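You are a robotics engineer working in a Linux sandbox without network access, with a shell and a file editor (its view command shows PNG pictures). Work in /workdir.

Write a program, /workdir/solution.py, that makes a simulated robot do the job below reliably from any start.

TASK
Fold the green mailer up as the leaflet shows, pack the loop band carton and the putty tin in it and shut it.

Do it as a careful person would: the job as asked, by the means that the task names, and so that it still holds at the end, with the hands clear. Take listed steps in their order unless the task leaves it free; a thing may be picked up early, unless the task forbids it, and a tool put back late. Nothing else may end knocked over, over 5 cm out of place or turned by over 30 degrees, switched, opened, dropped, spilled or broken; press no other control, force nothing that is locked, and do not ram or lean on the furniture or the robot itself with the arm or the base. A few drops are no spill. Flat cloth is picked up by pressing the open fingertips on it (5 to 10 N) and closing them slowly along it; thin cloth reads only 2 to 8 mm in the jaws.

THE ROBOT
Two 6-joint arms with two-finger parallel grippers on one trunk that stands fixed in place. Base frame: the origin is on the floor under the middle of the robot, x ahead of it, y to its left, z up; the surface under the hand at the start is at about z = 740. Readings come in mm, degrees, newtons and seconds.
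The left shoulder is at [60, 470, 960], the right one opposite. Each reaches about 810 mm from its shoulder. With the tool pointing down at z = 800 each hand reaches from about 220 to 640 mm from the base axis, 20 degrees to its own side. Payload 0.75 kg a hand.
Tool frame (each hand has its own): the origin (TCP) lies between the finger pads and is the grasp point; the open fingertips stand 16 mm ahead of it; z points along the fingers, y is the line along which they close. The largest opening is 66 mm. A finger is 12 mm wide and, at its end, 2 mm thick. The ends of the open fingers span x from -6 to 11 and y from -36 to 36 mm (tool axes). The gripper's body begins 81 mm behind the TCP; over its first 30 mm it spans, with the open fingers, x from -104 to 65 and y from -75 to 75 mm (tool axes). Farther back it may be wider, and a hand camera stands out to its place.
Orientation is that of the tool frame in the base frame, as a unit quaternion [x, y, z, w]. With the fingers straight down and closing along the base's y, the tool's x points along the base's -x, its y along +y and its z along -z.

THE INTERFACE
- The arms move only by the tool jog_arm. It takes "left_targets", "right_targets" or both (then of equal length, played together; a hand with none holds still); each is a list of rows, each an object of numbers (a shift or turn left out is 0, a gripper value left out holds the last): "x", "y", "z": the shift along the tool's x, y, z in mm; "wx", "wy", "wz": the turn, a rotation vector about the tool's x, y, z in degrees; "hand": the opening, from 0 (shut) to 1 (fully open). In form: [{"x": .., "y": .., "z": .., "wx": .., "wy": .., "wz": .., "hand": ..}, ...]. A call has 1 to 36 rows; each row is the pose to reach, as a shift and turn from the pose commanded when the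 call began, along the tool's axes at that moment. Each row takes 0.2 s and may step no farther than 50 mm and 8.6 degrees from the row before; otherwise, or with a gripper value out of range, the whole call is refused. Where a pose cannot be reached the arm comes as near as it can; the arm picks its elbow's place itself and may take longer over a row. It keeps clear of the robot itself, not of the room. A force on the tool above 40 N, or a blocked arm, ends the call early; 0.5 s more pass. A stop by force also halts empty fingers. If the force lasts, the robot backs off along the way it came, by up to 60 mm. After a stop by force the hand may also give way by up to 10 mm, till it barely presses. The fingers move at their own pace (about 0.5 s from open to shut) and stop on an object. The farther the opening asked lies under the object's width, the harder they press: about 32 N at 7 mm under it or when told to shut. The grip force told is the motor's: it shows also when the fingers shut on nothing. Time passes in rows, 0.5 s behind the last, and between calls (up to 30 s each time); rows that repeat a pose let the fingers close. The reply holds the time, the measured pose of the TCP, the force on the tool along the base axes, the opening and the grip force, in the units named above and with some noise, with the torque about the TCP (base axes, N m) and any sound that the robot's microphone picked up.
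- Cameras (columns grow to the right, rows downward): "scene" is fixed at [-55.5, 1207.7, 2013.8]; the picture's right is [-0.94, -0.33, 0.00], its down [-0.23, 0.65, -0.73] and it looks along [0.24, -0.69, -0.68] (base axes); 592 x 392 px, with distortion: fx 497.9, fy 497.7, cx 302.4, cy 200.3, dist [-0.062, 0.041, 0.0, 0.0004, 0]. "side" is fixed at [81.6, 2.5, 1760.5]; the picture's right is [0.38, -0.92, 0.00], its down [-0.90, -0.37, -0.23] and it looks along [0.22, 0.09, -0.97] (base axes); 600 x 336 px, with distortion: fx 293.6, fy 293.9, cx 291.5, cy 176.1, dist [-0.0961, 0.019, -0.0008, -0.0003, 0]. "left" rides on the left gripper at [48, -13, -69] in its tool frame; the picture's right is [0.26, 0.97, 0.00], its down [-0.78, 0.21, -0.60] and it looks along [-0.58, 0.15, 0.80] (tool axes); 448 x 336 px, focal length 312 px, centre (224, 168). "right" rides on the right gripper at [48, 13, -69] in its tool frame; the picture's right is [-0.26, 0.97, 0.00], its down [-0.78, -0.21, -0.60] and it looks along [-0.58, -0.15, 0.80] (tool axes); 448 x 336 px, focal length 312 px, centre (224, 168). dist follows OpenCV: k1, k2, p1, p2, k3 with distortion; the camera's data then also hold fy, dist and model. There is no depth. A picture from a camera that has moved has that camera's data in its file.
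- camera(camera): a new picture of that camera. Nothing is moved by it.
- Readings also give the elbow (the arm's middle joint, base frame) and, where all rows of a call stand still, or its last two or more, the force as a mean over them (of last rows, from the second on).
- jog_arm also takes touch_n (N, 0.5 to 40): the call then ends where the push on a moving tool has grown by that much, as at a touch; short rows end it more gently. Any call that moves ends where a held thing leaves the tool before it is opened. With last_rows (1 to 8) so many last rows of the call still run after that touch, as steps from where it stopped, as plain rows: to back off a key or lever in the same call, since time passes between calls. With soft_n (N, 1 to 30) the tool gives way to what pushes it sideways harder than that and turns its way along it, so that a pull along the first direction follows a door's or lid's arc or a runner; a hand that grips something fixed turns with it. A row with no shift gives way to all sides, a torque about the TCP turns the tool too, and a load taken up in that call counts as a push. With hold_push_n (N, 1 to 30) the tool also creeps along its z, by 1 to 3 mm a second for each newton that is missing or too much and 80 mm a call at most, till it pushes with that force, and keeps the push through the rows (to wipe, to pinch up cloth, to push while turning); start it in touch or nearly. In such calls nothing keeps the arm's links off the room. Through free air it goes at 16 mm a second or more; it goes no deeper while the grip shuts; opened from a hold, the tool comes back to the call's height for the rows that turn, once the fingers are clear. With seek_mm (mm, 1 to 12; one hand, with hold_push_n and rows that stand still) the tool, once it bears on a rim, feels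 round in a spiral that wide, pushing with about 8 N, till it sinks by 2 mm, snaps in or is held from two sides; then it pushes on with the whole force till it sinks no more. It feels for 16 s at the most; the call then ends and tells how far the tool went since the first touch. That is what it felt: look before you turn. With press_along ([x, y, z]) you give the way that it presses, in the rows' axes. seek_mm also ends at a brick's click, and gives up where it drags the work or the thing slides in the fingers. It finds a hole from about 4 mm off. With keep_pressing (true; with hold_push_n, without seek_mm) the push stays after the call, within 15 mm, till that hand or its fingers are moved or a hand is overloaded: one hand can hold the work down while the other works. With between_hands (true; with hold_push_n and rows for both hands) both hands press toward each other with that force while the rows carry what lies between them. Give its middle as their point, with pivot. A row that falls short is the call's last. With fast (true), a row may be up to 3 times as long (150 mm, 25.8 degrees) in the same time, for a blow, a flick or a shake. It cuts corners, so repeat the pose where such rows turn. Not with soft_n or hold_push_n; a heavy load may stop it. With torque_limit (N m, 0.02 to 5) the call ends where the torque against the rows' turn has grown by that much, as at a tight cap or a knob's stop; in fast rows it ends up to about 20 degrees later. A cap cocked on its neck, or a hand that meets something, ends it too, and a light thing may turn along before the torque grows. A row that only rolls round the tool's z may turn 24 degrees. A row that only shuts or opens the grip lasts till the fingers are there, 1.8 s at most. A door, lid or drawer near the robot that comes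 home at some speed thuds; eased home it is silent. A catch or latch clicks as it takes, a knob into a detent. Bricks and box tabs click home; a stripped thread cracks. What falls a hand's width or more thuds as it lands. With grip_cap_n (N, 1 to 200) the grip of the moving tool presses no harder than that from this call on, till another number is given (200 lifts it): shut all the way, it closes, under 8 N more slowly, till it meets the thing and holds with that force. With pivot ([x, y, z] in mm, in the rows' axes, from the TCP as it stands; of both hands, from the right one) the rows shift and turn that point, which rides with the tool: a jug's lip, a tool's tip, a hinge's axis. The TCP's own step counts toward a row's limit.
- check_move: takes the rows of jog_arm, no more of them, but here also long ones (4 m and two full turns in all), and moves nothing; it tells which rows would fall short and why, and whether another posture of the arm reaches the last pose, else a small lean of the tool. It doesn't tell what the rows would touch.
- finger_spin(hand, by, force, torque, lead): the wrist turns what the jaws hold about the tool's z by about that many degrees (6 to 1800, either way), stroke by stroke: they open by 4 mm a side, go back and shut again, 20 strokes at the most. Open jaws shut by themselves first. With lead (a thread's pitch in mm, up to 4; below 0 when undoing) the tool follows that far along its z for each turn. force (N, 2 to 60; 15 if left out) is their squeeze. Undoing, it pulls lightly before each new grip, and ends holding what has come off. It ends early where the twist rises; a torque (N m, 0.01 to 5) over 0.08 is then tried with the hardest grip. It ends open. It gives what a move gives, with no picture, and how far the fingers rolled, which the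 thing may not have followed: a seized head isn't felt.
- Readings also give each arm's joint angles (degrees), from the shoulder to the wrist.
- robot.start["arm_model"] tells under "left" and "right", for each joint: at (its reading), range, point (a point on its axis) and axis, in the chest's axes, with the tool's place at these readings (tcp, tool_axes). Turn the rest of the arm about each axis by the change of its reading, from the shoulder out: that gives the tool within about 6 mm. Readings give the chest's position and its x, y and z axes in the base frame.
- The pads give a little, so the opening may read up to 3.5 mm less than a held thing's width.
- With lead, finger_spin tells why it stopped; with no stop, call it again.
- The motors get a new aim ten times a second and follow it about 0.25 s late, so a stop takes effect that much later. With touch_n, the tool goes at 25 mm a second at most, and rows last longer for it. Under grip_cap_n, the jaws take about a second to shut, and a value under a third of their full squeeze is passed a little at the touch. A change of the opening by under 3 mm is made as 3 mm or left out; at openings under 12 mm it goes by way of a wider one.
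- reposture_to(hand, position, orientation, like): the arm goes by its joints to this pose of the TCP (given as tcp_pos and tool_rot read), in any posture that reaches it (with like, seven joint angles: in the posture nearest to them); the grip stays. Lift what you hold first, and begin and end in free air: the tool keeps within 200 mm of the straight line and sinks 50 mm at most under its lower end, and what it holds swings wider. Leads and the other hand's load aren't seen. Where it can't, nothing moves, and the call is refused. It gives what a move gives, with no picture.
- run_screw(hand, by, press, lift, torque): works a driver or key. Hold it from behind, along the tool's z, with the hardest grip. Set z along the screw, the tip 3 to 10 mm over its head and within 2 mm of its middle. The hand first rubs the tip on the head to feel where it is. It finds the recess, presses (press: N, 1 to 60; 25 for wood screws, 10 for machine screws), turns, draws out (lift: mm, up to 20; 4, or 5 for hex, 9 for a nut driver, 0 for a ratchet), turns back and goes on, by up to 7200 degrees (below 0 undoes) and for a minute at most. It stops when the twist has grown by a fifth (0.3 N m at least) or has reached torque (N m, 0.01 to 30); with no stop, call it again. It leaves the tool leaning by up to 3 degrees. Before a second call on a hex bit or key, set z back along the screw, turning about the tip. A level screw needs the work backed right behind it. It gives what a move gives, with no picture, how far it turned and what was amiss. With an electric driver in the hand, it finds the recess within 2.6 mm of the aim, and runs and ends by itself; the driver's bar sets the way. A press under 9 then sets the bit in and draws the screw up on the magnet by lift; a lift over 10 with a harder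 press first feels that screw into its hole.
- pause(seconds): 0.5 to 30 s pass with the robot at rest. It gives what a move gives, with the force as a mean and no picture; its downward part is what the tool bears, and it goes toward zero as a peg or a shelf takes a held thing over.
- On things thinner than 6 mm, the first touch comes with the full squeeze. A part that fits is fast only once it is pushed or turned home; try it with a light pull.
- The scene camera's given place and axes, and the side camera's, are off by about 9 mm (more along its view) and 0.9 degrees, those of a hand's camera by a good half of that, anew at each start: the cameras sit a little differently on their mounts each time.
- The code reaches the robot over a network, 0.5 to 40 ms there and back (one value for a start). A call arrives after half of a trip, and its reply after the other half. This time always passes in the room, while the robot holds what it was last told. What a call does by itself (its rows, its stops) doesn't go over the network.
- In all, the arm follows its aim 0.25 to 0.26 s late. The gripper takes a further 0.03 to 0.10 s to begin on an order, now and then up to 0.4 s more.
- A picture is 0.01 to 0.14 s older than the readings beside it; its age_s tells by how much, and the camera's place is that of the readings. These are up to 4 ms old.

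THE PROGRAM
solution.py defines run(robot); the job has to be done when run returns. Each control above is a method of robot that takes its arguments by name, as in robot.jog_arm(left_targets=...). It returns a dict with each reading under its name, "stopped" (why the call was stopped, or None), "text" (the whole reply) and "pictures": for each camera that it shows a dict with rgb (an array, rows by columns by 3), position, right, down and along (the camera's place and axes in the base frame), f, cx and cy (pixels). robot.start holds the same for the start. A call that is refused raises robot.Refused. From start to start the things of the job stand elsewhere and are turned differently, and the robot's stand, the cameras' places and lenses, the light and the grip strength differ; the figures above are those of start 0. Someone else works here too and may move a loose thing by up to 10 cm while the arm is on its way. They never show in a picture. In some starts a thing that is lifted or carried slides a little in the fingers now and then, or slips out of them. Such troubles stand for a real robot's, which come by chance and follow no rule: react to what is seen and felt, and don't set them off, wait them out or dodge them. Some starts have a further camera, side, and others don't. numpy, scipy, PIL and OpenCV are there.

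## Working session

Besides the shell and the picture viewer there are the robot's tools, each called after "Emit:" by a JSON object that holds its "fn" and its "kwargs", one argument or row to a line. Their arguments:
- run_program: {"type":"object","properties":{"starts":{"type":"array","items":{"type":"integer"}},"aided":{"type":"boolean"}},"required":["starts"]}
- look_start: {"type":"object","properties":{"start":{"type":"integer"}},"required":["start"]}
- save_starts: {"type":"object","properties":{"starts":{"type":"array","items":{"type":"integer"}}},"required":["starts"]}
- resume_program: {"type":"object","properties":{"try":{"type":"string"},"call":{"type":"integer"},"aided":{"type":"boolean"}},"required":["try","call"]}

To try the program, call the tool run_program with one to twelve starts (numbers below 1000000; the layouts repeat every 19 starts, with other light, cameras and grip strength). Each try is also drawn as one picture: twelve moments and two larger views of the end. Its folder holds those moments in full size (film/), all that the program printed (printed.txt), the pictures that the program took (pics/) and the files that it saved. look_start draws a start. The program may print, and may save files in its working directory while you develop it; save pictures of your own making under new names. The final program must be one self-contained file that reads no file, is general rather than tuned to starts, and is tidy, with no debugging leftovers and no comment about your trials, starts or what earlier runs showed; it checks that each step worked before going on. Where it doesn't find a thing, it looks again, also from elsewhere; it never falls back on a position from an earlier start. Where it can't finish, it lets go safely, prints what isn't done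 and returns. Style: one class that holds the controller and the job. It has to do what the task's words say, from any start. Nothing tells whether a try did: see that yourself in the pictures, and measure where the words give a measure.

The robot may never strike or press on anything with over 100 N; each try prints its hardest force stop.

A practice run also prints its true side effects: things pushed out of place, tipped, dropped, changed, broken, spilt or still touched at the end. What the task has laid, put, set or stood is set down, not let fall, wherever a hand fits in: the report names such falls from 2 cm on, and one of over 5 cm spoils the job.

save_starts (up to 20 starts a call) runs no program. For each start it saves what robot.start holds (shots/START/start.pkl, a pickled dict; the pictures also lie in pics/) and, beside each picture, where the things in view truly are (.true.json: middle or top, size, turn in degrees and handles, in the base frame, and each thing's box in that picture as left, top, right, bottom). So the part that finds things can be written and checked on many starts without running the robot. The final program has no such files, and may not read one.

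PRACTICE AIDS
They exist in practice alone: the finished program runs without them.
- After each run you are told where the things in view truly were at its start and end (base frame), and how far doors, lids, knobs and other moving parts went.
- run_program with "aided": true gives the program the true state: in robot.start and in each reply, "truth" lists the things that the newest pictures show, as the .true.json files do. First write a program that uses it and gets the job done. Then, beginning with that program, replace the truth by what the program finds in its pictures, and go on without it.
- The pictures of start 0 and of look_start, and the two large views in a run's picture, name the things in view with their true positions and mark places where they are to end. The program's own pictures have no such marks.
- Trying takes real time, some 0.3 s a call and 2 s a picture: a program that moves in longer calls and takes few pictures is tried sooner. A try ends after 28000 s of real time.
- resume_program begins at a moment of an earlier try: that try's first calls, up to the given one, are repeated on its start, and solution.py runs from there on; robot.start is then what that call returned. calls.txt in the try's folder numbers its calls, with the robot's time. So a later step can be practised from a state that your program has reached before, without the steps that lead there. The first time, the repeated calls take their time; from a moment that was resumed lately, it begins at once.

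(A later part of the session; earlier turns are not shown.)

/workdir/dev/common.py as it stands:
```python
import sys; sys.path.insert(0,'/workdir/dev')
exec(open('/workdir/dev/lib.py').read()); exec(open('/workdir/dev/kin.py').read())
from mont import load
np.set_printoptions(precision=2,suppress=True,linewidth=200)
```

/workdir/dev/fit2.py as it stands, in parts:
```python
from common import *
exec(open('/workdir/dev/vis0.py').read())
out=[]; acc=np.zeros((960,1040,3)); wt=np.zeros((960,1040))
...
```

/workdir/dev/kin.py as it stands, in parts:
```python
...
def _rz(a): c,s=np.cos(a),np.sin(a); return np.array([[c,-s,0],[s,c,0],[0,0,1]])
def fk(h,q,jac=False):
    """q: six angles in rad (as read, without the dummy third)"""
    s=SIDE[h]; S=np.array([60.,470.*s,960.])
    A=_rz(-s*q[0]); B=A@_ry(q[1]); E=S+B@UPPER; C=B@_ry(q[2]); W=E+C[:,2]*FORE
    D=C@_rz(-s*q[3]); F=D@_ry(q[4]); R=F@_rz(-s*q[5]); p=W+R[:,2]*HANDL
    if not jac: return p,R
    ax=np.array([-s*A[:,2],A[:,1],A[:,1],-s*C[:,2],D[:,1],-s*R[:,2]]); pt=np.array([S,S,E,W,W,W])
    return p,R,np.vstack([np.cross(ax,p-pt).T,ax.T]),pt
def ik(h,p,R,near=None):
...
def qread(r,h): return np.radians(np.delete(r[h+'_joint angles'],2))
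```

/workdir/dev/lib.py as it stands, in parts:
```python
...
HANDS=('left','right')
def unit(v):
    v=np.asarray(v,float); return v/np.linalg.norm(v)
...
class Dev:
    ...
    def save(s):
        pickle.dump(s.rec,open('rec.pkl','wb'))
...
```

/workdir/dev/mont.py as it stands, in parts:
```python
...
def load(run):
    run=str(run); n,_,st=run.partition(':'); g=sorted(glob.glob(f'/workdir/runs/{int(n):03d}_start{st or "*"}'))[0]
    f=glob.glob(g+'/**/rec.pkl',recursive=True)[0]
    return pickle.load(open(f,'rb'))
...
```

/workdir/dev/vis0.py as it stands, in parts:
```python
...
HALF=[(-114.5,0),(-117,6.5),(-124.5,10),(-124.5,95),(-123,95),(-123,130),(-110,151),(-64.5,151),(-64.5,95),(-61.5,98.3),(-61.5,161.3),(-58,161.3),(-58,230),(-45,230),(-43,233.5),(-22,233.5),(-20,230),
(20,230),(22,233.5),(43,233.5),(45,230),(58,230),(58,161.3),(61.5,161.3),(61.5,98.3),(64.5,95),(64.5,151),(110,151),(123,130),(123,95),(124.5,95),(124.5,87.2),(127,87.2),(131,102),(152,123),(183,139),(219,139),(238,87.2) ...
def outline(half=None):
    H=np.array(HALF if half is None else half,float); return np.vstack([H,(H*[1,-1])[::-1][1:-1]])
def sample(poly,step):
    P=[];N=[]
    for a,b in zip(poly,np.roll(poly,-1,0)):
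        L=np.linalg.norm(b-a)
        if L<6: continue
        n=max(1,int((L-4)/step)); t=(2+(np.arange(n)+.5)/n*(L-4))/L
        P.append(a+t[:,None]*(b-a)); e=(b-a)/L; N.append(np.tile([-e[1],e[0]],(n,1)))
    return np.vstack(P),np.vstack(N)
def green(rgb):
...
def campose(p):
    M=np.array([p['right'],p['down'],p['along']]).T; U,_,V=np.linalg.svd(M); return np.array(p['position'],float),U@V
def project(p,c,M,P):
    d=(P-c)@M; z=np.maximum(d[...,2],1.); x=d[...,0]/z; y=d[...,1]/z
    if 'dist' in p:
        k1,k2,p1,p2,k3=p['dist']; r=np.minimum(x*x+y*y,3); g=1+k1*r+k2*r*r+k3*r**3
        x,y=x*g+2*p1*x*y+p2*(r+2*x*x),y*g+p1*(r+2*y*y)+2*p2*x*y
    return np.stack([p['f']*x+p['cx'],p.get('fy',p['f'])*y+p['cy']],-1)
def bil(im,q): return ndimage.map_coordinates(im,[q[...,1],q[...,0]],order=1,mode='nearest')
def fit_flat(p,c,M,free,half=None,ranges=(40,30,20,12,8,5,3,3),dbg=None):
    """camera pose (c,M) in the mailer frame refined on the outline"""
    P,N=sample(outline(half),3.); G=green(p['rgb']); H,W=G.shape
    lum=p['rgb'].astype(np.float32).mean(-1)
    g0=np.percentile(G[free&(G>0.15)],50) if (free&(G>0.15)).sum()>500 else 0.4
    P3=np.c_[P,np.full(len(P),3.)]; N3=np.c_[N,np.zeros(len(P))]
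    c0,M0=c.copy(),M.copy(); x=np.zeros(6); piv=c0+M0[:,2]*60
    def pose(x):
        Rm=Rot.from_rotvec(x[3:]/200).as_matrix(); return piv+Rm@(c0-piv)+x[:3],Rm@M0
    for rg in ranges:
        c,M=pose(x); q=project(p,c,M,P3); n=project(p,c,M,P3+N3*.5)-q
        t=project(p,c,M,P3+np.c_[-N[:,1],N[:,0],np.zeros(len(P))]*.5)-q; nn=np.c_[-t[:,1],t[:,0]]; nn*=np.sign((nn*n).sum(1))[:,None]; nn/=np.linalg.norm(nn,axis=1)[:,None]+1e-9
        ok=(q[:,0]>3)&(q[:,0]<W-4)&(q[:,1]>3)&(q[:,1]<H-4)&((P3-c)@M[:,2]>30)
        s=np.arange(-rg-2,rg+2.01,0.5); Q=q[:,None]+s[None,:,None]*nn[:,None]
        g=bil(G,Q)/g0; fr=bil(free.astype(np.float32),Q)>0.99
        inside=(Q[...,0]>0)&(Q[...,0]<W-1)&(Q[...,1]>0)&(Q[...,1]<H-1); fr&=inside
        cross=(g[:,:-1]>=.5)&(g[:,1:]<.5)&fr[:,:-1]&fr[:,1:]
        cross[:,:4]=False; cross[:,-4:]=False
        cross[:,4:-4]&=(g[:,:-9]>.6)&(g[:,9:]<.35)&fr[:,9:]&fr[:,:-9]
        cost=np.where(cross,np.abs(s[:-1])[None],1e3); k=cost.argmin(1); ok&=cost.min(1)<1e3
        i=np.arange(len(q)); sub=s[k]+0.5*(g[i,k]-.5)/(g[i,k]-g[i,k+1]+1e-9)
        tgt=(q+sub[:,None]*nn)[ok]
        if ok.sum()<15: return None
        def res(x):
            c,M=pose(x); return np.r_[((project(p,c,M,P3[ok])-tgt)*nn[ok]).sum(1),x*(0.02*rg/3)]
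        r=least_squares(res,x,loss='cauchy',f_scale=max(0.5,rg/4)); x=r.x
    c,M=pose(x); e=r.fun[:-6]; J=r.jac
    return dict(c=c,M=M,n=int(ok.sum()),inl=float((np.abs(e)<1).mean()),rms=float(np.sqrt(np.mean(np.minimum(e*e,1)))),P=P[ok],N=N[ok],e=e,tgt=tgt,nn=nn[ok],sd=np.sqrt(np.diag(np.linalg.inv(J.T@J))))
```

View /workdir/dev/a.png

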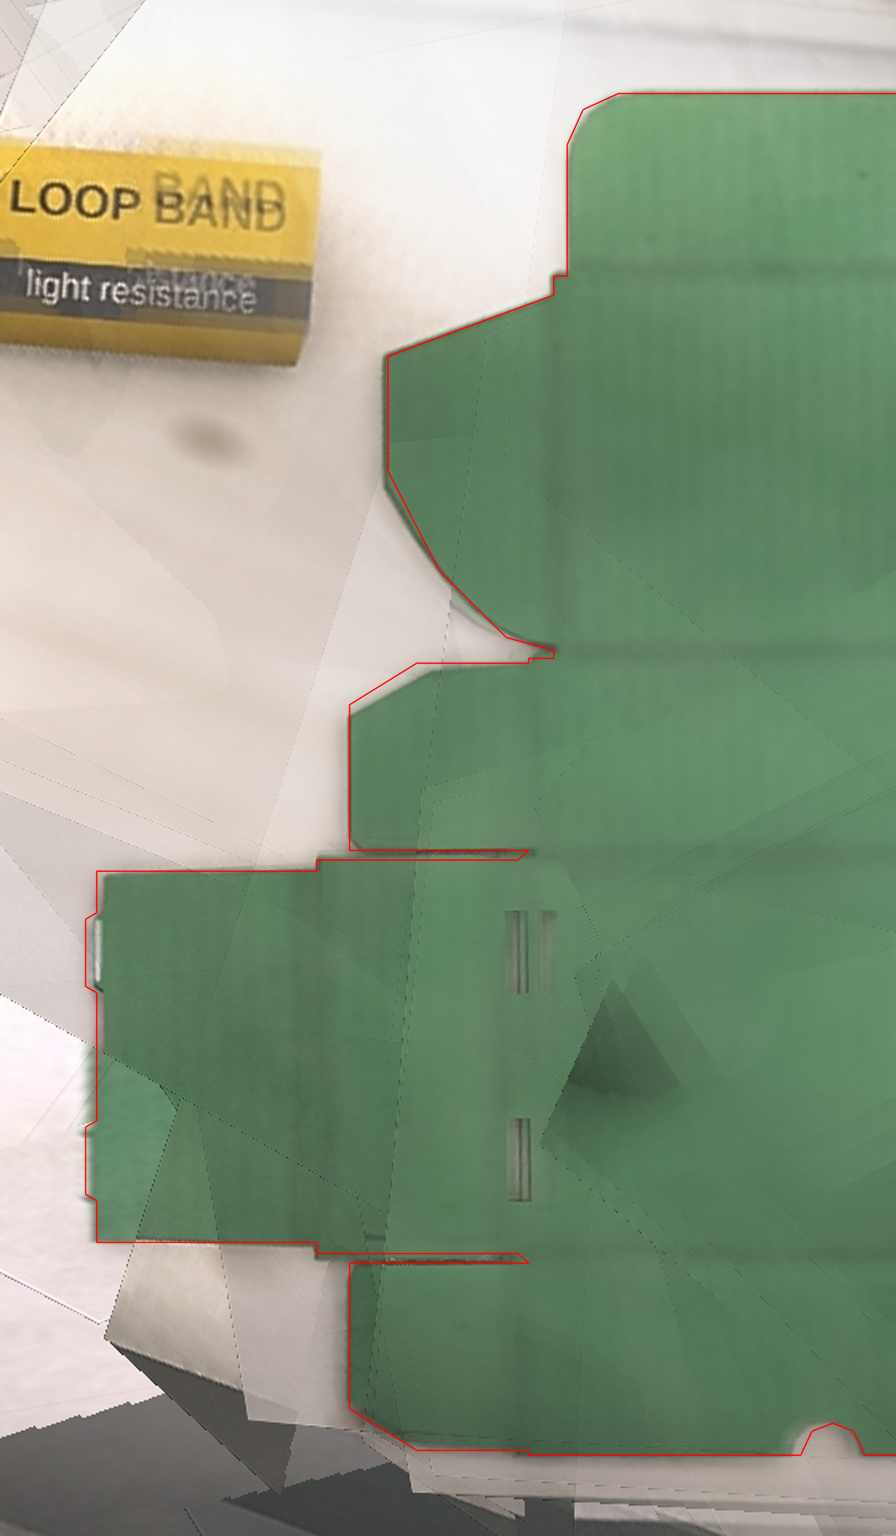

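```bash
cd /workdir && python3 - <<'EOF'
s=open('dev/vis0.py').read()
a=s.index('HALF=['); b=s.index('def outline')
s=s[:a]+'''HALF=[(-114.5,0),(-117.5,8),(-124.6,11),(-124.6,95),(-122.5,95),(-120.5,126),(-107,150),(-67,150),(-64,147),(-64,95),(-62.5,98.3),(-62.5,161.3),(-58,161.3),(-57,228),(-45,228),(-43,230.5),(-22,230.5),(-20,228),
(20,228),(22,230.5),(43,230.5),(45,228),(57,228),(58,161.3),(62.5,161.3),(62.5,98.3),(64,95),(64,147),(67,150),(107,150),(120.5,126),(122.5,95),(124.6,95),(124.6,87.2),(127,87.2),(129,99),(138,112),(153,125),(178,139),(219,139),(238,87.2),(244,87.2),(244,83),(282,83),(291,81),(298,74),(300.5,64),(300.5,0)]
'''+s[b:]
s=s.replace("    P=[];N=[]\n    for a,b in zip(poly,np.roll(poly,-1,0)):","    P=[];N=[];I=[]\n    for k,(a,b) in enumerate(zip(poly,np.roll(poly,-1,0))):")
s=s.replace("N.append(np.tile([-e[1],e[0]],(n,1)))","N.append(np.tile([-e[1],e[0]],(n,1))); I.append(k+t)")
s=s.replace("return np.vstack(P),np.vstack(N)","return np.vstack(P),np.vstack(N),np.concatenate(I)")
s=s.replace("P,N=sample(outline(half),3.)","P,N,I=sample(outline(half),2.)")
s=s.replace("    lum=p['rgb'].astype(np.float32).mean(-1)\n","    f=p['rgb'].astype(np.float32); C=f[...,1]-0.5*(f[...,0]+f[...,2])\n")
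s=s.replace("        tgt=(q+sub[:,None]*nn)[ok]\n","""        if rg<=5:
            o=np.arange(-4,4.01,.5); pr=bil(C,q[:,None]+(sub[:,None]+o)[...,None]*nn[:,None])
            hi=pr[:,:3].mean(1); lo=pr[:,-3:].mean(1); ok&=hi-lo>8
            sub=sub-3.25+0.5*((pr[:,2:-2]-lo[:,None])/(hi-lo+1e-9)[:,None]).sum(1)
        tgt=(q+sub[:,None]*nn)[ok]
""")
s=s.replace("P=P[ok],N=N[ok],","P=P[ok],N=N[ok],I=I[ok],")
open('dev/vis0.py','w').write(s)
EOF
cat > dev/fit3.py <<'EOF'
from common import *
exec(open('/workdir/dev/vis0.py').read())
F=pickle.load(open('dev/flat.pkl','rb')); half=np.array(HALF,float); nv=len(half)
for it in range(3):
    G=[]
    for f in F:
        g=fit_flat(f['p'],f['c'],f['M'],f['free'],half,ranges=(8,5,3,3))
        if g: f.update(g); G.append(f)
    print(it,np.mean([f['inl'] for f in G]),np.mean([f['rms'] for f in G]))
    # Schur complement over the camera poses
    H=np.zeros((2*nv,2*nv)); b=np.zeros(2*nv)
    for f in G:
        if f['n']<120: continue
        def res(x,hf):
            O=outline(hf); k=f['I'].astype(int); t=(f['I']-k)[:,None]; P=O[k]*(1-t)+O[(k+1)%len(O)]*t
            Rm=Rot.from_rotvec(x[3:]/200).as_matrix()
            return ((project(f['p'],f['c']+x[:3],Rm@f['M'],np.c_[P,np.full(len(P),3.)])-f['tgt'])*f['nn']).sum(1)
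        e=res(np.zeros(6),half); w=1/np.sqrt(1+(e/.5)**2)
        A=np.array([res(np.eye(6)[i]*.01,half)-e for i in range(6)]).T*100*w[:,None]
        D=np.array([res(np.zeros(6),half+np.eye(2*nv)[i].reshape(-1,2)*.01)-e for i in range(2*nv)]).T*100*w[:,None]
        Pj=np.linalg.solve(A.T@A+1e-4*np.eye(6),A.T@np.c_[D,e*w]); Dr=D-A@Pj[:,:-1]; er=e*w-A@Pj[:,-1]
        H+=Dr.T@Dr; b+=Dr.T@er
    pri=np.full((nv,2),0.3); pri[0,1]=pri[-1,1]=1e6; pri[2:4,0]=1e5; pri[-2:,0]=1e5; pri=pri.ravel()
    half+=np.linalg.solve(H+np.diag(pri),-b-pri*(half-HALF).ravel()).reshape(-1,2)
print([tuple(map(float,x.round(1))) for x in half])
pickle.dump(G,open('dev/flat2.pkl','wb')); np.save('dev/half.npy',half)
acc=np.zeros((960,1040,3)); wt=np.zeros((960,1040))
V,U=np.meshgrid(np.arange(260,-260,-.5),np.arange(330,-150,-.5)); G3=np.stack([U,V,U*0+3],-1)
for f in G:
    if f['inl']>0.85 and f['n']>150:
        p=f['p']; q=project(p,f['c'],f['M'],G3).astype(np.float32); im=cv2.remap(p['rgb'],q[...,0],q[...,1],cv2.INTER_CUBIC)
        d=G3-f['c']; dist=np.linalg.norm(d,axis=-1)
        w=cv2.remap(cv2.erode(f['free'].astype(np.float32),np.ones((9,9))),q[...,0],q[...,1],cv2.INTER_NEAREST)*(d@f['M'][:,2]>20)*(200/dist)**4*(f['c'][2]/dist)**6
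        acc+=im*w[...,None]; wt+=w
acc+=acc[:,::-1].copy(); wt+=wt[:,::-1].copy()
im=(acc/(wt[...,None]+1e-12)).astype(np.uint8)[:,:,::-1].copy(); cv2.imwrite('dev/mosaic.png',im)
im=cv2.resize(im[:,:560],None,fx=1.6,fy=1.6,interpolation=cv2.INTER_CUBIC); O=outline(half)
cv2.polylines(im,[(np.c_[(260-O[:,1])*2+.5,(330-O[:,0])*2+.5]*1.6*16-8).astype(np.int32)],True,(0,0,255),1,cv2.LINE_AA,4)
cv2.imwrite('dev/a.png',cv2.rotate(im[60:1500,60:],cv2.ROTATE_90_CLOCKWISE))
EOF
time python3 dev/fit3.py
```

```text
0 0.8762981981527734 0.4942820304659156
1 0.9769540315862065 0.2314156529929997
2 0.9772784086429573 0.22280867555720116
[(-113.4, -0.0), (-116.6, 8.5), (-124.6, 11.2), (-124.6, 95.0), (-122.6, 95.0), (-120.5, 127.2), (-106.7, 152.0), (-67.0, 152.0), (-67.9, 146.9), (-65.6, 95.0), (-61.7, 98.3), (-63.1, 161.3), (-59.0, 161.4), (-55.9, 228.5), (-45.0, 228.5), (-43.0, 229.7), (-22.0, 229.8), (-20.0, 228.5), (20.0, 228.6), (22.0, 229.6), (43.0, 229.7), (45.0, 228.6), (54.9, 228.5), (58.1, 161.3), (62.2, 161.3), (61.6, 98.3), (64.7, 95.0), (64.3, 147.0), (67.0, 152.0), (105.8, 152.0), (119.6, 127.0), (121.7, 94.9), (123.6, 95.0), (123.6, 87.2), (128.5, 87.2), (128.6, 98.4), (138.0, 112.3), (152.8, 125.7), (176.9, 140.7), (218.1, 140.7), (237.0, 87.2), (244.0, 87.6), (244.0, 82.2), (280.9, 82.2), (289.5, 79.4), (296.6, 73.2), (300.5, 63.4), (300.5, -0.0)]
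real	0m28.044s
user	0m27.773s
sys	0m1.009s
```

View /workdir/dev/a.png

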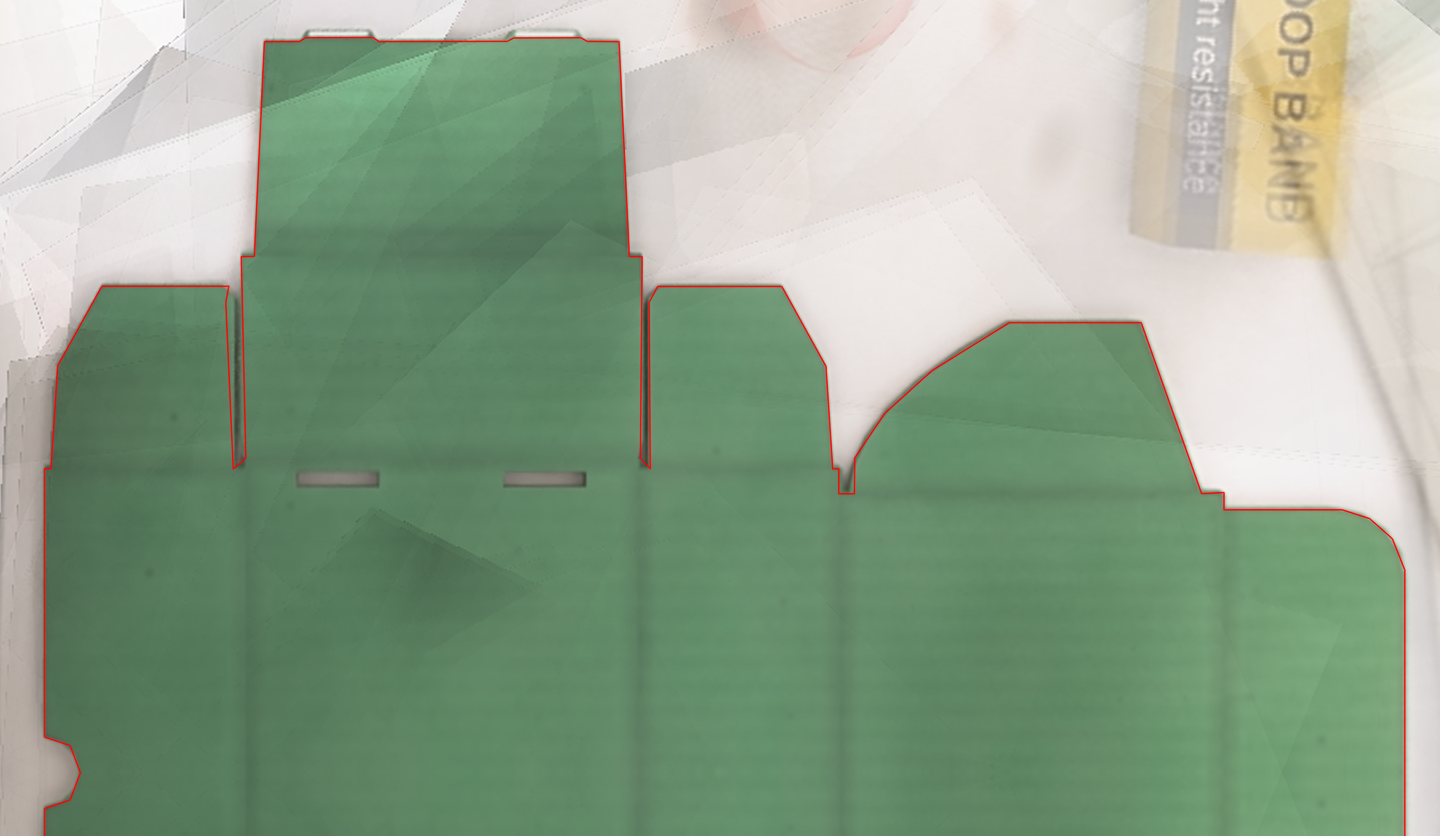

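```bash
cd /workdir && python3 - <<'EOF'
s=open('dev/vis0.py').read()
a=s.index('HALF=['); b=s.index('def outline')
s=s[:a]+'''HALF=[(-113,0),(-116.2,8.5),(-124.1,11.2),(-124.1,95),(-122.1,95),(-120,127.1),(-106.2,152),(-67.5,152),(-65,149),(-65,95),(-61.7,98.3),(-62.6,161.3),(-58.5,161.3),(-55.4,228.5),(-45,228.5),(-43,229.7),(-22,229.7),(-20,228.5),
(20,228.5),(22,229.7),(43,229.7),(45,228.5),(55.4,228.5),(58.5,161.3),(62.6,161.3),(61.7,98.3),(65,95),(65,149),(67.5,152),(106.2,152),(120,127.1),(122.1,95),(124.1,95),(124.1,87.2),(127.5,87.2),(129.5,98.4),(138.5,112.3),(153.3,125.7),(177.4,140.7),(218.6,140.7),(237.5,87.2),(244.5,87.4),(244.5,82.2),(281.4,82.2),(290,79.4),(297.1,73.2),(301,63.4),(301,0)]
'''+s[b:]
open('dev/vis0.py','w').write(s)
EOF
cat > dev/fit4.py <<'EOF'
from common import *
exec(open('/workdir/dev/vis0.py').read())
F=pickle.load(open('dev/flat2.pkl','rb'))
D=[]
for f in F:
    g=fit_flat(f['p'],f['c'],f['M'],f['free'],ranges=(5,3,3))
    if not g or g['inl']<.9 or g['sd'].max()>0.9: continue
    f.update(g); h=f['h']; st=f['state']; c,M=campose(f['p'])
    q=qread(st,h); p,R=fk(h,q); f['q']=q; f['mount']=(R.T@(c-p),R.T@M); D.append(f)
for run in ('10:16','10:3'):
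  for h in HANDS:
    S=[f for f in D if f['run']==run and f['h']==h]
    mc=np.mean([f['mount'][0] for f in S],0); mM=Rot.from_matrix([f['mount'][1] for f in S]).mean().as_matrix()
    print(run,h,len(S),mc,np.std([f['mount'][0] for f in S],0),Rot.from_matrix(mM).as_rotvec(degrees=True))
    for f in S:
        c,M=campose(f['p']); R=M@mM.T; p=c-R@mc; f['q']=ik(h,p,R,f['q'])
        Bc,Rb=f['B']; ct=Bc+Rb@f['c']; Mt=Rb@f['M']; Rt=Mt@mM.T; f['true']=(ct-Rt@mc,Rt); f['mnt']=(mc,mM)
        f['dq']=np.degrees(ik(h,*f['true'],f['q'])-f['q']) if ik(h,*f['true'],f['q']) is not None else np.full(6,np.nan)
    X=np.array([f['dq'] for f in S]); print('   dq',np.nanmedian(X,0),np.nanstd(X,0))
pickle.dump([{k:f[k] for k in('run','h','k','q','true','dq','sd','mnt','state','B')} for f in D],open('dev/poses.pkl','wb'))
def grav(h,q):
    p,R,J,pt=fk(h,q,True); S,E,W=pt[0],pt[2],pt[3]; t=np.zeros(6)
    for m,c,n in ((0.8,(S+E)/2,2),(0.75,(E+W)/2,3),(0.9,W+R@[-15,0,75],6)):
        for j in range(n): t[j]+=J[3:,j]@np.cross((c-pt[j])/1000,[0,0,-9.81*m])
    return t
rows=[]
for run in ('10:16','10:3'):
  for h in HANDS:
    S=[f for f in D if f['run']==run and f['h']==h]; row=[]
    T=np.array([grav(h,f['q']) for f in S]); X=np.array([f['dq'] for f in S])
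    for j in range(6):
        im=np.full((200,260,3),255,np.uint8); cv2.line(im,(130,0),(130,200),(200,200,200)); cv2.line(im,(0,100),(260,100),(200,200,200)); cv2.rectangle(im,(0,0),(259,199),(0,0,0))
        x=T[:,j]/[1,9,5,.7,.7,.15][j] if j else np.array([f['q'][0] for f in S])
        for a,e in zip(x,X[:,j]):
            if np.isfinite(e): cv2.circle(im,(int(130+a*120),int(100-e*25)),2,(0,0,255),-1)
        row.append(im)
    rows.append(np.hstack(row))
cv2.imwrite('dev/a.png',np.vstack(rows))
EOF
time python3 dev/fit4.py
```

```text
10:16 left 10 [ 48.53 -12.47 -69.17] [0.24 0.45 0.24] [-31.19 -24.06  72.43]
   dq [ 1.7  -0.89  1.65 -4.12 -1.7   1.64] [0.43 0.41 0.73 0.17 0.46 0.5 ]
10:16 right 16 [ 48.34  13.35 -69.8 ] [0.36 0.51 0.27] [-25.65 -33.45 100.85]
   dq [-0.89 -0.32  0.31  3.85 -1.48  0.03] [0.31 0.28 0.5  0.14 0.32 0.37]
10:3 left 15 [ 48.34 -12.85 -69.18] [0.41 0.45 0.35] [-31.2  -23.98  72.35]
   dq [-0.31 -1.26  2.33  1.51 -2.44 -0.74] [0.39 0.63 1.15 0.19 0.59 0.46]
10:3 right 17 [ 48.43  12.38 -70.04] [0.52 0.43 0.38] [-25.73 -33.38 100.8 ]
   dq [ 0.75 -0.4   0.45  2.17 -2.61  2.55] [0.39 0.75 1.6  0.53 0.85 0.59]
real	0m4.895s
user	0m4.864s
sys	0m0.123s
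```

View /workdir/dev/a.png

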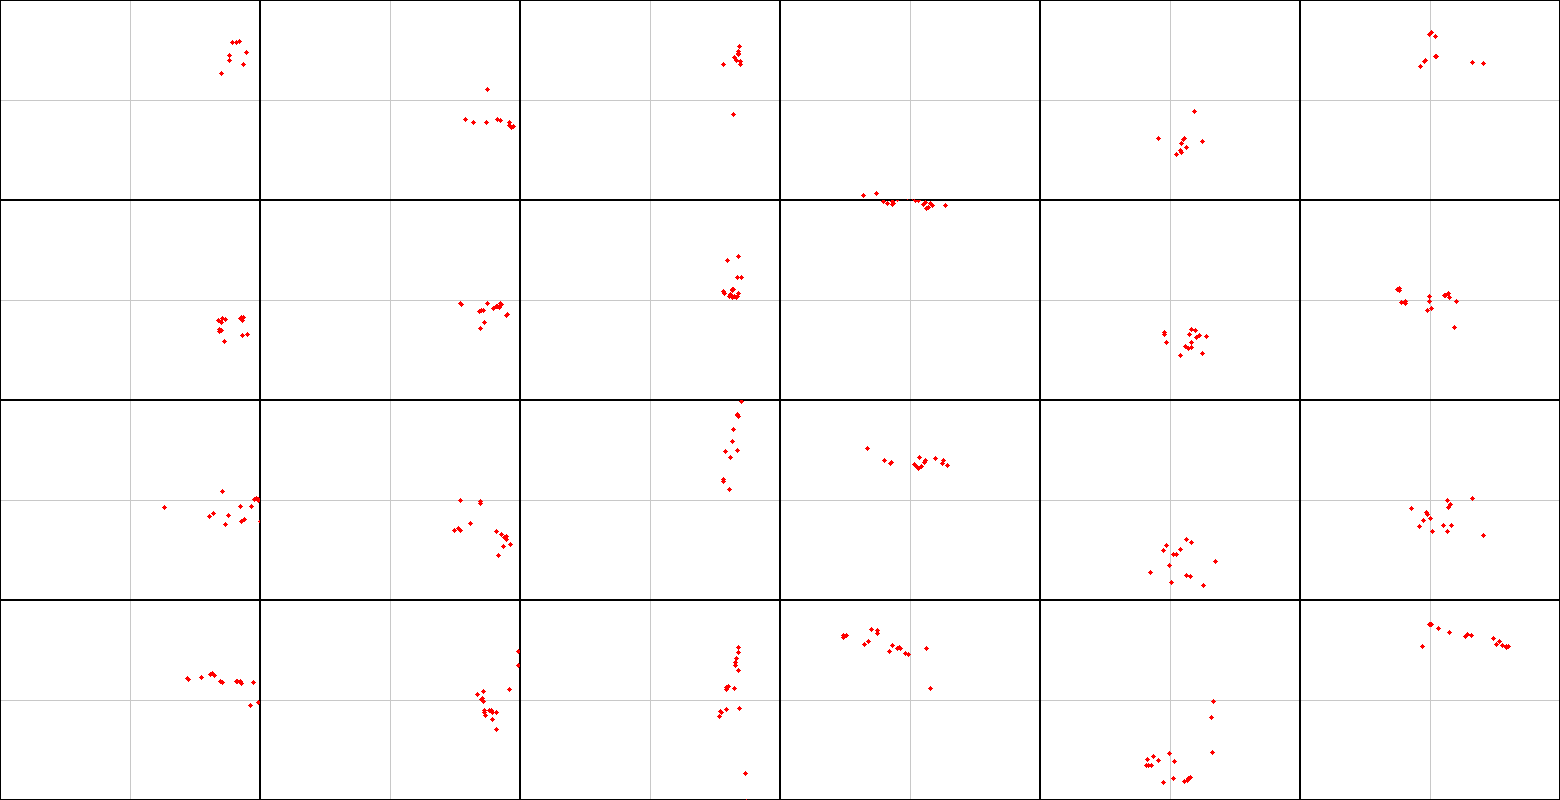

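```bash
cd /workdir && cat > dev/fit5.py <<'EOF'
from common import *
exec(open('/workdir/dev/vis0.py').read())
F=pickle.load(open('dev/flat2.pkl','rb'))
def grav(h,q):
    p,R,J,pt=fk(h,q,True); S,E,W=pt[0],pt[2],pt[3]; t=np.zeros(6)
    for m,c,n in ((0.8,(S+E)/2,2),(0.75,(E+W)/2,3),(0.9,W+R@[-15,0,75],6)):
        for j in range(n): t[j]+=J[3:,j]@np.cross((c-pt[j])/1000,[0,0,-9.81*m])
    return t
D=[]
for f in F:
    g=fit_flat(f['p'],f['c'],f['M'],f['free'],ranges=(5,3,3))
    if not g or g['inl']<.9 or g['n']<80: continue
    f.update(g); h=f['h']; c,M=campose(f['p']); q=qread(f['state'],h); p,R=fk(h,q); f['q']=q; f['mount']=(R.T@(c-p),R.T@M); D.append(f)
    k=np.linspace(0,f['n']-1,40).astype(int); f['P3']=np.c_[f['P'][k],np.full(40,3.)]; f['t']=f['tgt'][k]; f['nk']=f['nn'][k]
OUT={}
for run in ('10:16','10:3'):
  for h in HANDS:
    S=[f for f in D if f['run']==run and f['h']==h]
    B0=S[-1]['B']; S=[f for f in S if np.abs(f['B'][0]-B0[0]).max()<.5]
    mc=np.mean([f['mount'][0] for f in S],0); mM=Rot.from_matrix([f['mount'][1] for f in S]).mean().as_matrix()
    for f in S:
        c,M=campose(f['p']); R=M@mM.T; f['q']=ik(h,c-R@mc,R,f['q']); f['g']=grav(h,f['q'])
    def cam(x,f,mode):
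        dq=np.radians(x[:6])
        if 'c' in mode: dq=dq+np.radians(x[15:21])*f['g']
        if 'b' in mode: dq=dq+np.radians(x[21:27])*np.tanh(f['g']/.03)
        if 's' in mode: dq=dq+np.radians(x[27:33])*(f['q']-S[0]['q'])
        p,R=fk(h,f['q']+dq); c=p+R@(mc+x[6:9]); M=R@Rot.from_rotvec(x[9:12],degrees=True).as_matrix()@mM
        Rb=B0[1]@_rz(np.radians(x[14])); return Rb.T@(c-B0[0]-[x[12],x[13],0]),Rb.T@M
    pri=np.r_[[1/4]*6,[1/4]*3,[1/.6]*3,2,2,3,[1/2]*18]*.5
    for mode in ('','c','cb','cbs'):
        def res(x):
            return np.concatenate([((project(f['p'],*cam(x,f,mode),f['P3'])-f['t'])*f['nk']).sum(1) for f in S]+[x*pri*3])
        r=least_squares(res,np.zeros(33),loss='soft_l1'); e=r.fun[:-33].reshape(len(S),-1); x=r.x
        print(run,h,len(S),mode,'rms %.2f'%np.sqrt(np.median((e**2).mean(1))),'dq',x[:6],'mnt',x[6:12],'B',x[12:15])
        if mode: print('      ',*[f'{k}{x[a:a+6]}' for k,a in zip('cbs',(15,21,27)) if k in mode])
EOF
time python3 dev/fit5.py
```

```text
Traceback (most recent call last):
  File "/workdir/dev/fit5.py", line 34, in <module>
    r=least_squares(res,np.zeros(33),loss='soft_l1'); e=r.fun[:-33].reshape(len(S),-1); x=r.x
  File "/workdir/dev/fit5.py", line 33, in res
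    return np.concatenate([((project(f['p'],*cam(x,f,mode),f['P3'])-f['t'])*f['nk']).sum(1) for f in S]+[x*pri*3])
                                             ~~~^^^^^^^^^^
  File "/workdir/dev/fit5.py", line 29, in cam
    Rb=B0[1]@_rz(np.radians(x[14])); return Rb.T@(c-B0[0]-[x[12],x[13],0]),Rb.T@M
             ^^^
NameError: name '_rz' is not defined

real	0m4.311s
user	0m4.412s
sys	0m0.066s
```

```bash
cd /workdir && echo "rz=_rz; ry=_ry" >> dev/common.py && sed -i 's/@_rz(/@rz(/' dev/fit5.py && time python3 dev/fit5.py 2>&1 | tail -40
```

```text
10:16 left 29  rms 0.43 dq [ 1.76  0.26 -0.07 -4.24 -1.21  1.77] mnt [ 6.31  2.86 -1.58  0.3   0.11 -0.09] B [-0.15  0.79 -0.09]
10:16 left 29 c rms 0.38 dq [ 1.77  0.41 -0.29 -4.31 -1.34  1.74] mnt [ 6.62  2.94 -2.41  0.33  0.11 -0.09] B [-0.15  0.89 -0.11]
       c[-0.   -0.01  0.08 -0.36 -0.25 -0.82]
10:16 left 29 cb rms 0.37 dq [ 1.75  0.35 -0.28 -4.3  -1.31  1.73] mnt [ 6.77  2.96 -2.47  0.34  0.08 -0.09] B [-0.15  1.13 -0.11]
       c[ 0.   -0.01  0.1  -0.16 -0.62 -0.07] b[ 0.    0.09 -0.07 -0.03  0.05 -0.07]
10:16 left 29 cbs rms 0.35 dq [ 1.69 -1.12  0.44 -4.66 -1.26  1.65] mnt [ 6.86  3.25 -1.43  0.33  0.14 -0.09] B [-0.16  2.18 -0.1 ]
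       c[ 0.    0.17 -0.13 -0.58 -0.14 -0.23] b[ 0.   -0.26  0.11 -0.03  0.04  0.02] s[ 0.11 -0.67  0.04 -0.47  0.19  0.06]
10:16 right 35  rms 0.58 dq [-0.57 -0.5   0.28  3.68 -1.44 -0.47] mnt [-3.81 -3.88  2.13 -0.11  0.03  0.02] B [0.34 3.29 1.  ]
10:16 right 35 c rms 0.60 dq [-0.57 -0.46  0.1   3.67 -1.43 -0.51] mnt [-3.78 -4.08  2.17 -0.14  0.01  0.02] B [0.34 3.11 1.02]
       c[-0.   -0.01  0.06  0.26 -0.14 -0.63]
10:16 right 35 cb rms 0.59 dq [-0.57 -0.38  0.08  3.68 -1.45 -0.51] mnt [-3.81 -4.1   2.12 -0.15  0.04  0.02] B [0.34 3.11 1.01]
       c[-0.   -0.01  0.06  0.74 -0.1   0.41] b[ 0.   -0.1   0.02 -0.07 -0.01 -0.05]
10:16 right 35 cbs rms 0.57 dq [-0.39 -1.26  0.21  3.71 -1.33 -0.42] mnt [-3.78 -3.65  1.39 -0.09  0.09  0.02] B [0.34 5.86 1.09]
       c[-0.    0.26 -0.14  0.07 -0.47  0.59] b[-0.   -0.29  0.05 -0.04  0.02 -0.03] s[-0.21 -1.28  0.09 -0.12 -0.05  0.01]
10:3 left 34  rms 0.56 dq [-0.08  0.12 -0.35  1.67 -1.05 -0.99] mnt [ 3.13  5.08  2.04 -0.18  0.01 -0.03] B [ 0.39 -3.52 -0.56]
10:3 left 34 c rms 0.56 dq [-0.1   0.16 -0.43  1.68 -1.1  -0.98] mnt [ 3.22  5.04  1.65 -0.18  0.01 -0.03] B [ 0.39 -3.31 -0.54]
       c[ 0.   -0.    0.04 -0.18 -0.2  -0.21]
10:3 left 34 cb rms 0.55 dq [-0.1   0.11 -0.33  1.68 -1.11 -0.99] mnt [ 3.2   5.09  1.66 -0.17  0.01 -0.03] B [ 0.39 -3.3  -0.54]
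       c[ 0.   -0.    0.04 -0.29 -0.2  -0.11] b[-0.    0.03 -0.08  0.02  0.   -0.  ]
10:3 left 34 cbs rms 0.50 dq [-0.07  0.15  0.09  1.73 -1.26 -1.02] mnt [ 3.19  5.    1.41 -0.2   0.   -0.03] B [ 0.39 -3.45 -0.54]
       c[ 0.   -0.01 -0.07  0.1  -0.08 -0.41] b[-0.    0.04  0.02 -0.    0.   -0.02] s[-0.15 -0.12 -0.18  0.15 -0.05 -0.03]
10:3 right 36  rms 0.53 dq [ 0.22 -0.18 -0.31  1.57 -1.35  1.89] mnt [-2.02  5.54  6.22  0.   -0.2  -0.02] B [0.3  1.26 0.98]
10:3 right 36 c rms 0.50 dq [ 0.22  0.26 -0.59  1.67 -1.19  1.91] mnt [-1.76  5.66  5.92  0.04 -0.29 -0.02] B [0.3  1.92 0.88]
       c[ 0.   -0.03  0.01  0.14 -0.46  1.5 ]
10:3 right 36 cb rms 0.49 dq [ 0.21  0.23 -0.48  1.67 -1.15  1.93] mnt [-1.73  5.66  5.8   0.04 -0.31 -0.02] B [0.3  1.85 0.87]
       c[-0.   -0.03  0.01  0.2  -0.61  3.37] b[-0.    0.06 -0.12 -0.01  0.03 -0.13]
10:3 right 36 cbs rms 0.48 dq [ 0.36  0.17 -0.72  1.55 -1.11  1.96] mnt [-2.17  5.49  6.02  0.03 -0.25 -0.02] B [0.31 3.34 0.95]
       c[ 0.   -0.01  0.02 -0.14 -0.52  3.99] b[ 0.    0.04 -0.18  0.02  0.04 -0.07] s[-0.15 -0.09  0.08 -0.18  0.04 -0.09]
real	0m21.691s
user	0m38.726s
sys	0m0.061s
```

```bash
cd /workdir && python3 - <<'EOF'
s=open('dev/fit5.py').read()
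a=s.index("    def cam(x,f,mode):")
s=s[:a]+'''    def cam(x,f,mode):
        dq=np.radians(x[:6])
        if 'c' in mode: dq=dq+np.radians(x[18:24])*(f['g']-gm)
        if 'b' in mode: dq=dq+np.radians(x[24:30])*f['dir']
        p,R,J,pt=fk(h,f['q']+dq,True)
        if 'l' in mode: p=p+unit(pt[2]-pt[1])*x[30]+unit(pt[3]-pt[2])*x[31]+J[3:,1]*x[32]
        c=p+R@(mc+x[6:9]); M=R@Rot.from_rotvec(x[9:12],degrees=True).as_matrix()@mM
        Rb=B0[1]@Rot.from_rotvec(x[15:18]*[('t' in mode),('t' in mode),1],degrees=True).as_matrix(); return Rb.T@(c-B0[0]-x[12:15]*[1,1,'t' in mode]),Rb.T@M
    gm=np.mean([f['g'] for f in S],0)
    for f in S:
        st=f['state']; J=fk(h,f['q'],True)[2]; t=J[:3].T@np.array(st[h+'_ft_force'])/1000
        rr=[r for r in REC[run] if r['n']==f['k']][0]; qc=ik(h,rr['cmd'][h][0],Rot.from_quat(rr['cmd'][h][1]).as_matrix(),f['q']); f['lag']=np.degrees(qc-f['q'])
    lm=np.mean([f['lag'] for f in S],0)
    for f in S: f['dir']=f['lag']-lm
    pri=np.r_[[1/4]*6,[1/4]*3,[1/.6]*3,.2,.2,.2,1,1,1,[1/2]*15]*.5
    for mode in ('','t','tl','tc','tb','tlcb'):
        def res(x):
            return np.concatenate([((project(f['p'],*cam(x,f,mode),f['P3'])-f['t'])*f['nk']).sum(1) for f in S]+[x*pri])
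        r=least_squares(res,np.zeros(33),method='lm'); e=r.fun[:-33].reshape(len(S),-1); x=r.x
        print(run,h,len(S),mode,'rms %.2f'%np.sqrt(np.median((e**2).mean(1))),'dq',x[:6].round(1),'mnt',x[6:12].round(1),'B',x[12:18].round(1),*[f'{k}{x[a:a+6].round(2)}' for k,a in zip('cbl',(18,24,30)) if k in mode])
'''
s=s.replace("OUT={}","REC={r:load(r) for r in ('10:16','10:3')}")
open('dev/fit5.py','w').write(s)
EOF
time python3 dev/fit5.py 2>&1 | tail -40 | sed 's/  */ /g'
```

```text
10:16 left 29 rms 0.42 dq [ 1.7 0.3 -0.1 -4.2 -1.2 1.7] mnt [ 6.4 2.9 -1.6 0.3 0.1 -0.1] B [-0. 1.1 0. 0. 0. -0.1]
10:16 left 29 t rms 0.28 dq [ 1.7 0.2 0. -4.1 -1.2 1.7] mnt [ 6.5 2.9 -1. 0.3 0.1 -0.1] B [-0.3 1.4 -0.3 -0.1 0.3 -0. ]
10:16 left 29 tl rms 0.29 dq [ 1.7 0.1 0.1 -4.1 -1.2 1.7] mnt [ 6.5 2.9 -1. 0.3 0. -0.1] B [-0.3 1.6 0.8 -0.2 0.2 -0.1] l[-0.32 -0.3 0.2 ]
10:16 left 29 tc rms 0.24 dq [ 1.7 0. 0.1 -4.1 -1.2 1.6] mnt [ 6.6 2.9 -1.2 0.3 0. -0.1] B [-0.3 1.5 1.5 -0.2 0.2 -0.1] c[ 0. 0.01 0. 0.07 -0.21 -0.56]
10:16 left 29 tb rms 0.28 dq [ 1.7 0.2 0. -4.1 -1.2 1.6] mnt [ 6.5 2.9 -1. 0.3 0. -0.1] B [-0.2 1.3 0. -0.2 0.2 -0.1] b[-0.02 -0. 0. -0.03 0.03 0.01]
10:16 left 29 tlcb rms 0.24 dq [ 1.6 -0.2 0.2 -4.1 -1.2 1.6] mnt [ 6.7 2.9 -1.5 0.3 0. -0.1] B [-0.3 1.3 3.1 -0.4 0.1 -0. ] c[ 0. 0.01 -0.01 -0.03 -0.28 -0.98] b[-0.04 0. 0. -0.03 0.01 -0. ] l[-0.1 -0.26 -0.66]
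10:16 right 35 rms 0.97 dq [-0.9 -1. 1. 3.6 -1.7 -0.5] mnt [-3.2 -3.7 2.9 -0.1 -0.1 0. ] B [ 1.4 -0.8 0. 0. 0. 0.7]
10:16 right 35 t rms 0.84 dq [-0.9 -1.6 1. 3.5 -1.7 -0.5] mnt [-3.1 -3.5 3.2 -0.1 -0.2 0. ] B [ 2.8 1.2 5.1 0.3 -0.7 0.7]
10:16 right 35 tl rms 0.78 dq [-0.8 -0.8 0.8 3.6 -1.6 -0.4] mnt [-3.5 -3.3 3.5 -0. -0.1 0. ] B [ 3.3 2. -2.3 -0. -0.3 0.8] l[-0.69 2.79 -0.79]
10:16 right 35 tc rms 0.83 dq [-0.8 -4.1 2.5 3.4 -1.7 -0.4] mnt [-2.8 -3.6 3.3 -0.1 -0.2 0. ] B [ 1.8 -0.5 19.2 1.1 -1.4 0.7] c[ 0. 0.15 0.05 0.24 0.11 -5.21]
10:16 right 35 tb rms 0.98 dq [-0.9 -1.6 1. 3.5 -1.7 -0.5] mnt [-3.2 -3.5 3.5 -0. -0.1 0. ] B [ 2.9 1.2 4.5 0.3 -0.7 0.8] b[-0.07 -0.01 -0.05 0. -0.31 0.11]
10:16 right 35 tlcb rms 0.84 dq [-1. -4. 4. 3.5 -1.9 -0.4] mnt [-5.6 -3.9 6.3 -0.2 0.3 0. ] B [ 1.8 0.6 -4. -0.4 -0.3 0.5] c[ 0. 0.39 0.43 1.51 0.09 -2.25] b[-0.03 0.01 -0.07 0.1 -0.38 0.02] l[-4.27 14.8 1.57]
10:3 left 34 rms 0.55 dq [-0.3 0.1 -0.3 1.7 -1.1 -1. ] mnt [ 3.1 5.1 2.2 -0.2 -0. -0.1] B [ 2.4 -2.5 0. 0. 0. -0.3]
10:3 left 34 t rms 0.48 dq [-0.4 0.5 -0.3 1.7 -1.2 -1.1] mnt [ 2.9 5. 1.9 -0.2 0.1 -0.1] B [ 1.7 -1.6 -3.5 0.4 0.3 -0.3]
10:3 left 34 tl rms 0.48 dq [-0.3 0. -0.2 1.7 -1.2 -1.1] mnt [ 3.1 5. 2. -0.2 0. -0.1] B [ 1.6 -1.3 0.1 -0. 0.1 -0.3] l[-0.8 -0.97 0.32]
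10:3 left 34 tc rms 0.47 dq [-0.4 0.6 -0.3 1.7 -1.2 -1.1] mnt [ 2.9 5. 2.2 -0.2 0. -0.1] B [ 1.7 -1.6 -4.1 0.4 0.3 -0.3] c[ 0. -0.01 0.07 0.03 -0.04 -0.35]
10:3 left 34 tb rms 0.48 dq [-0.4 0.6 -0.3 1.7 -1.2 -1.1] mnt [ 2.9 4.9 1.9 -0.2 0.1 -0.1] B [ 1.6 -1.4 -3.9 0.4 0.3 -0.3] b[ 0.01 0.01 0.01 0.04 -0.02 0.01]
10:3 left 34 tlcb rms 0.47 dq [-0.4 0. -0.2 1.8 -1.2 -1.1] mnt [ 3.2 4.9 1.5 -0.2 0. -0.1] B [ 1.5 -1.2 1.2 -0.1 0.1 -0.3] c[ 0. -0. -0.03 -0.17 -0.05 -0.77] b[-0.01 0.01 0.01 0.02 -0. 0. ] l[-0.81 -1.33 0.28]
10:3 right 36 rms 0.54 dq [ 0. -0.2 -0.3 1.6 -1.4 2. ] mnt [-2.1 5.6 6.4 0. -0.2 -0.1] B [2.4 0.5 0. 0. 0. 0.8]
10:3 right 36 t rms 0.38 dq [ 0. -0.2 -0.4 1.5 -1.3 1.9] mnt [-2.2 5.8 6.2 0.1 -0.2 -0.1] B [ 2.6 1.2 0.2 -0.4 -0.2 0.7]
10:3 right 36 tl rms 0.36 dq [-0. -0.4 -0.4 1.5 -1.3 1.9] mnt [-2.2 5.7 6.1 0.1 -0.2 -0.1] B [ 2.5 1.2 1.1 -0.3 -0.4 0.6] l[-1.05 0.08 0.3 ]
10:3 right 36 tc rms 0.38 dq [ 0. -0.1 -0.5 1.5 -1.3 1.9] mnt [-2.1 5.8 6. 0.1 -0.2 -0.1] B [ 2.7 1.5 -0.1 -0.4 -0.2 0.7] c[ 0. -0.02 0.04 -0.09 -0.1 -0.05]
10:3 right 36 tb rms 0.36 dq [ 0. -0.2 -0.4 1.5 -1.3 1.9] mnt [-2.3 5.8 6.2 0.1 -0.2 -0.1] B [ 2.5 1.1 0.2 -0.4 -0.2 0.7] b[ 0.02 0.01 0.01 -0. 0.02 -0.07]
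10:3 right 36 tlcb rms 0.34 dq [-0. -0.5 -0.3 1.5 -1.3 1.9] mnt [-2.2 5.8 5.9 0.1 -0.2 -0.1] B [ 2.5 1.4 1.7 -0.4 -0.4 0.6] c[ 0. 0. 0.03 -0.13 -0.09 -0.26] b[ 0.01 0.01 0.01 -0. 0.01 -0.06] l[-0.86 0.37 0.73]
real	0m25.904s
user	0m24.825s
sys	0m0.327s
```

```bash
cd /workdir
cat > dev/fit6.py <<'EOF'
from common import *
from scipy.optimize import least_squares
def grav(h,q):
    p,R,J,pt=fk(h,q,True); S,E,W=pt[0],pt[2],pt[3]; t=np.zeros(6)
    for m,c,n in ((0.8,(S+E)/2,2),(0.75,(E+W)/2,3),(0.9,W+R@[-15,0,75],6)):
        for j in range(n): t[j]+=J[3:,j]@np.cross((c-pt[j])/1000,[0,0,-9.81*m])
    return t
rows=[]
for run in ('10:16','10:3'):
  rec=load(run)
  for h in HANDS:
    S=[];prev=None
    for r in rec:
        if r['kind']!='move': continue
        s=r['reply']; p=np.array(s[h+'_tcp_pos']); q=qread(s,h); c=(r['cmd'][h][0],Rot.from_quat(r['cmd'][h][1]).as_matrix()); qc=ik(h,*c,q)
        if 'reach' in s['text']: print('short',run,r['n'])
        if prev is not None and np.abs(qc-prev).max()>1e-3: S.append((q,c,np.degrees(qc-prev),grav(h,q)))
        prev=qc
    G=np.array([s[3] for s in S]); DQ=np.array([s[2] for s in S]); m=np.abs(DQ)>2.5
    def lag(x):
        Rm=Rot.from_rotvec(x[3:6],degrees=True).as_matrix(); c0=np.array([330,0,900.])
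        return np.degrees([ik(h,Rm@(s[1][0]-c0)+c0+x[:3],Rm@s[1][1],s[0])-s[0] for s in S])
    def res(x): return np.r_[((lag(x)-np.sign(DQ)*x[6:12]-G*x[12:18])*m).ravel(),x[:6]*.02,x[12:18]*.05]
    r=least_squares(res,np.zeros(18),loss='soft_l1',f_scale=.2); x=r.x; e=r.fun[:-12].reshape(-1,6)
    print(run,h,'T',x[:6],'fr',x[6:12],'g',x[12:18],'res',np.sqrt((e**2).sum(0)/m.sum(0)))
    Lg=lag(x); row=[]
    for j in range(6):
        im=np.full((200,260,3),255,np.uint8); cv2.line(im,(0,100),(260,100),(200,200,200)); cv2.rectangle(im,(0,0),(259,199),(0,0,0))
        xs=np.array([s[0][j] for s in S]); xs=(xs-xs.min())/np.ptp(xs)
        for a,e,dq in zip(xs,Lg[:,j],DQ[:,j]):
            if abs(dq)>2.5: cv2.circle(im,(int(10+a*240),int(100-e*60)),2,(0,0,255) if dq>0 else (255,0,0),-1)
        row.append(im)
    rows.append(np.hstack(row))
cv2.imwrite('dev/a.png',np.vstack(rows))
EOF
python3 dev/fit6.py | sed 's/  */ /g'
```

```text
short 10:16 123
10:16 left T [ 1.38 -2.03 9.62 -0.8 -0.59 0.06] fr [0.07 0.86 0.46 0.14 0.16 0.24] g [ 0. -0.15 -0.07 -0.69 -0.22 -0.54] res [0.09 0.17 0.27 0.13 0.19 0.14]
short 10:16 123Traceback (most recent call last):
  File "/workdir/dev/fit6.py", line 24, in <module>
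    r=least_squares(res,np.zeros(18),loss='soft_l1',f_scale=.2); x=r.x; e=r.fun[:-12].reshape(-1,6)
    return func(*args, **kwargs)
    result = trf(vector_fun.fun, vector_fun.jac, x0, f0, J0, lb, ub, ftol, xtol,
                 gtol, max_nfev, x_scale, loss_function, tr_solver,
                 tr_options.copy(), verbose, callback=callback_wrapped)
    return trf_no_bounds(
        fun, jac, x0, f0, J0, ftol, xtol, gtol, max_nfev, x_scale,
        loss_function, tr_solver, tr_options, verbose, callback=callback)
    f_new = fun(x_new)
    self._update_fun()
    ~~~~~~~~~~~~~~~~^^
    self.f = self.fun_wrapped(xp_copy(self.x))
             ~~~~~~~~~~~~~~~~^^^^^^^^^^^^^^^^^
    return np.atleast_1d(self.fun(x))
                         ~~~~~~~~^^^
    return self.f(x, *self.args, **self.kwargs)
           ~~~~~~^^^^^^^^^^^^^^^^^^^^^^^^^^^^^^
  File "/workdir/dev/fit6.py", line 23, in res
    def res(x): return np.r_[((lag(x)-np.sign(DQ)*x[6:12]-G*x[12:18])*m).ravel(),x[:6]*.02,x[12:18]*.05]
                               ~~~^^^
  File "/workdir/dev/fit6.py", line 22, in lag
    return np.degrees([ik(h,Rm@(s[1][0]-c0)+c0+x[:3],Rm@s[1][1],s[0])-s[0] for s in S])
                       ~~~~~~~~~~~~~~~~~~~~~~~~~~~~~~~~~~~~~~~~~~~~~~^~~~~
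TypeError: unsupported operand type(s) for -: 'NoneType' and 'float'
```

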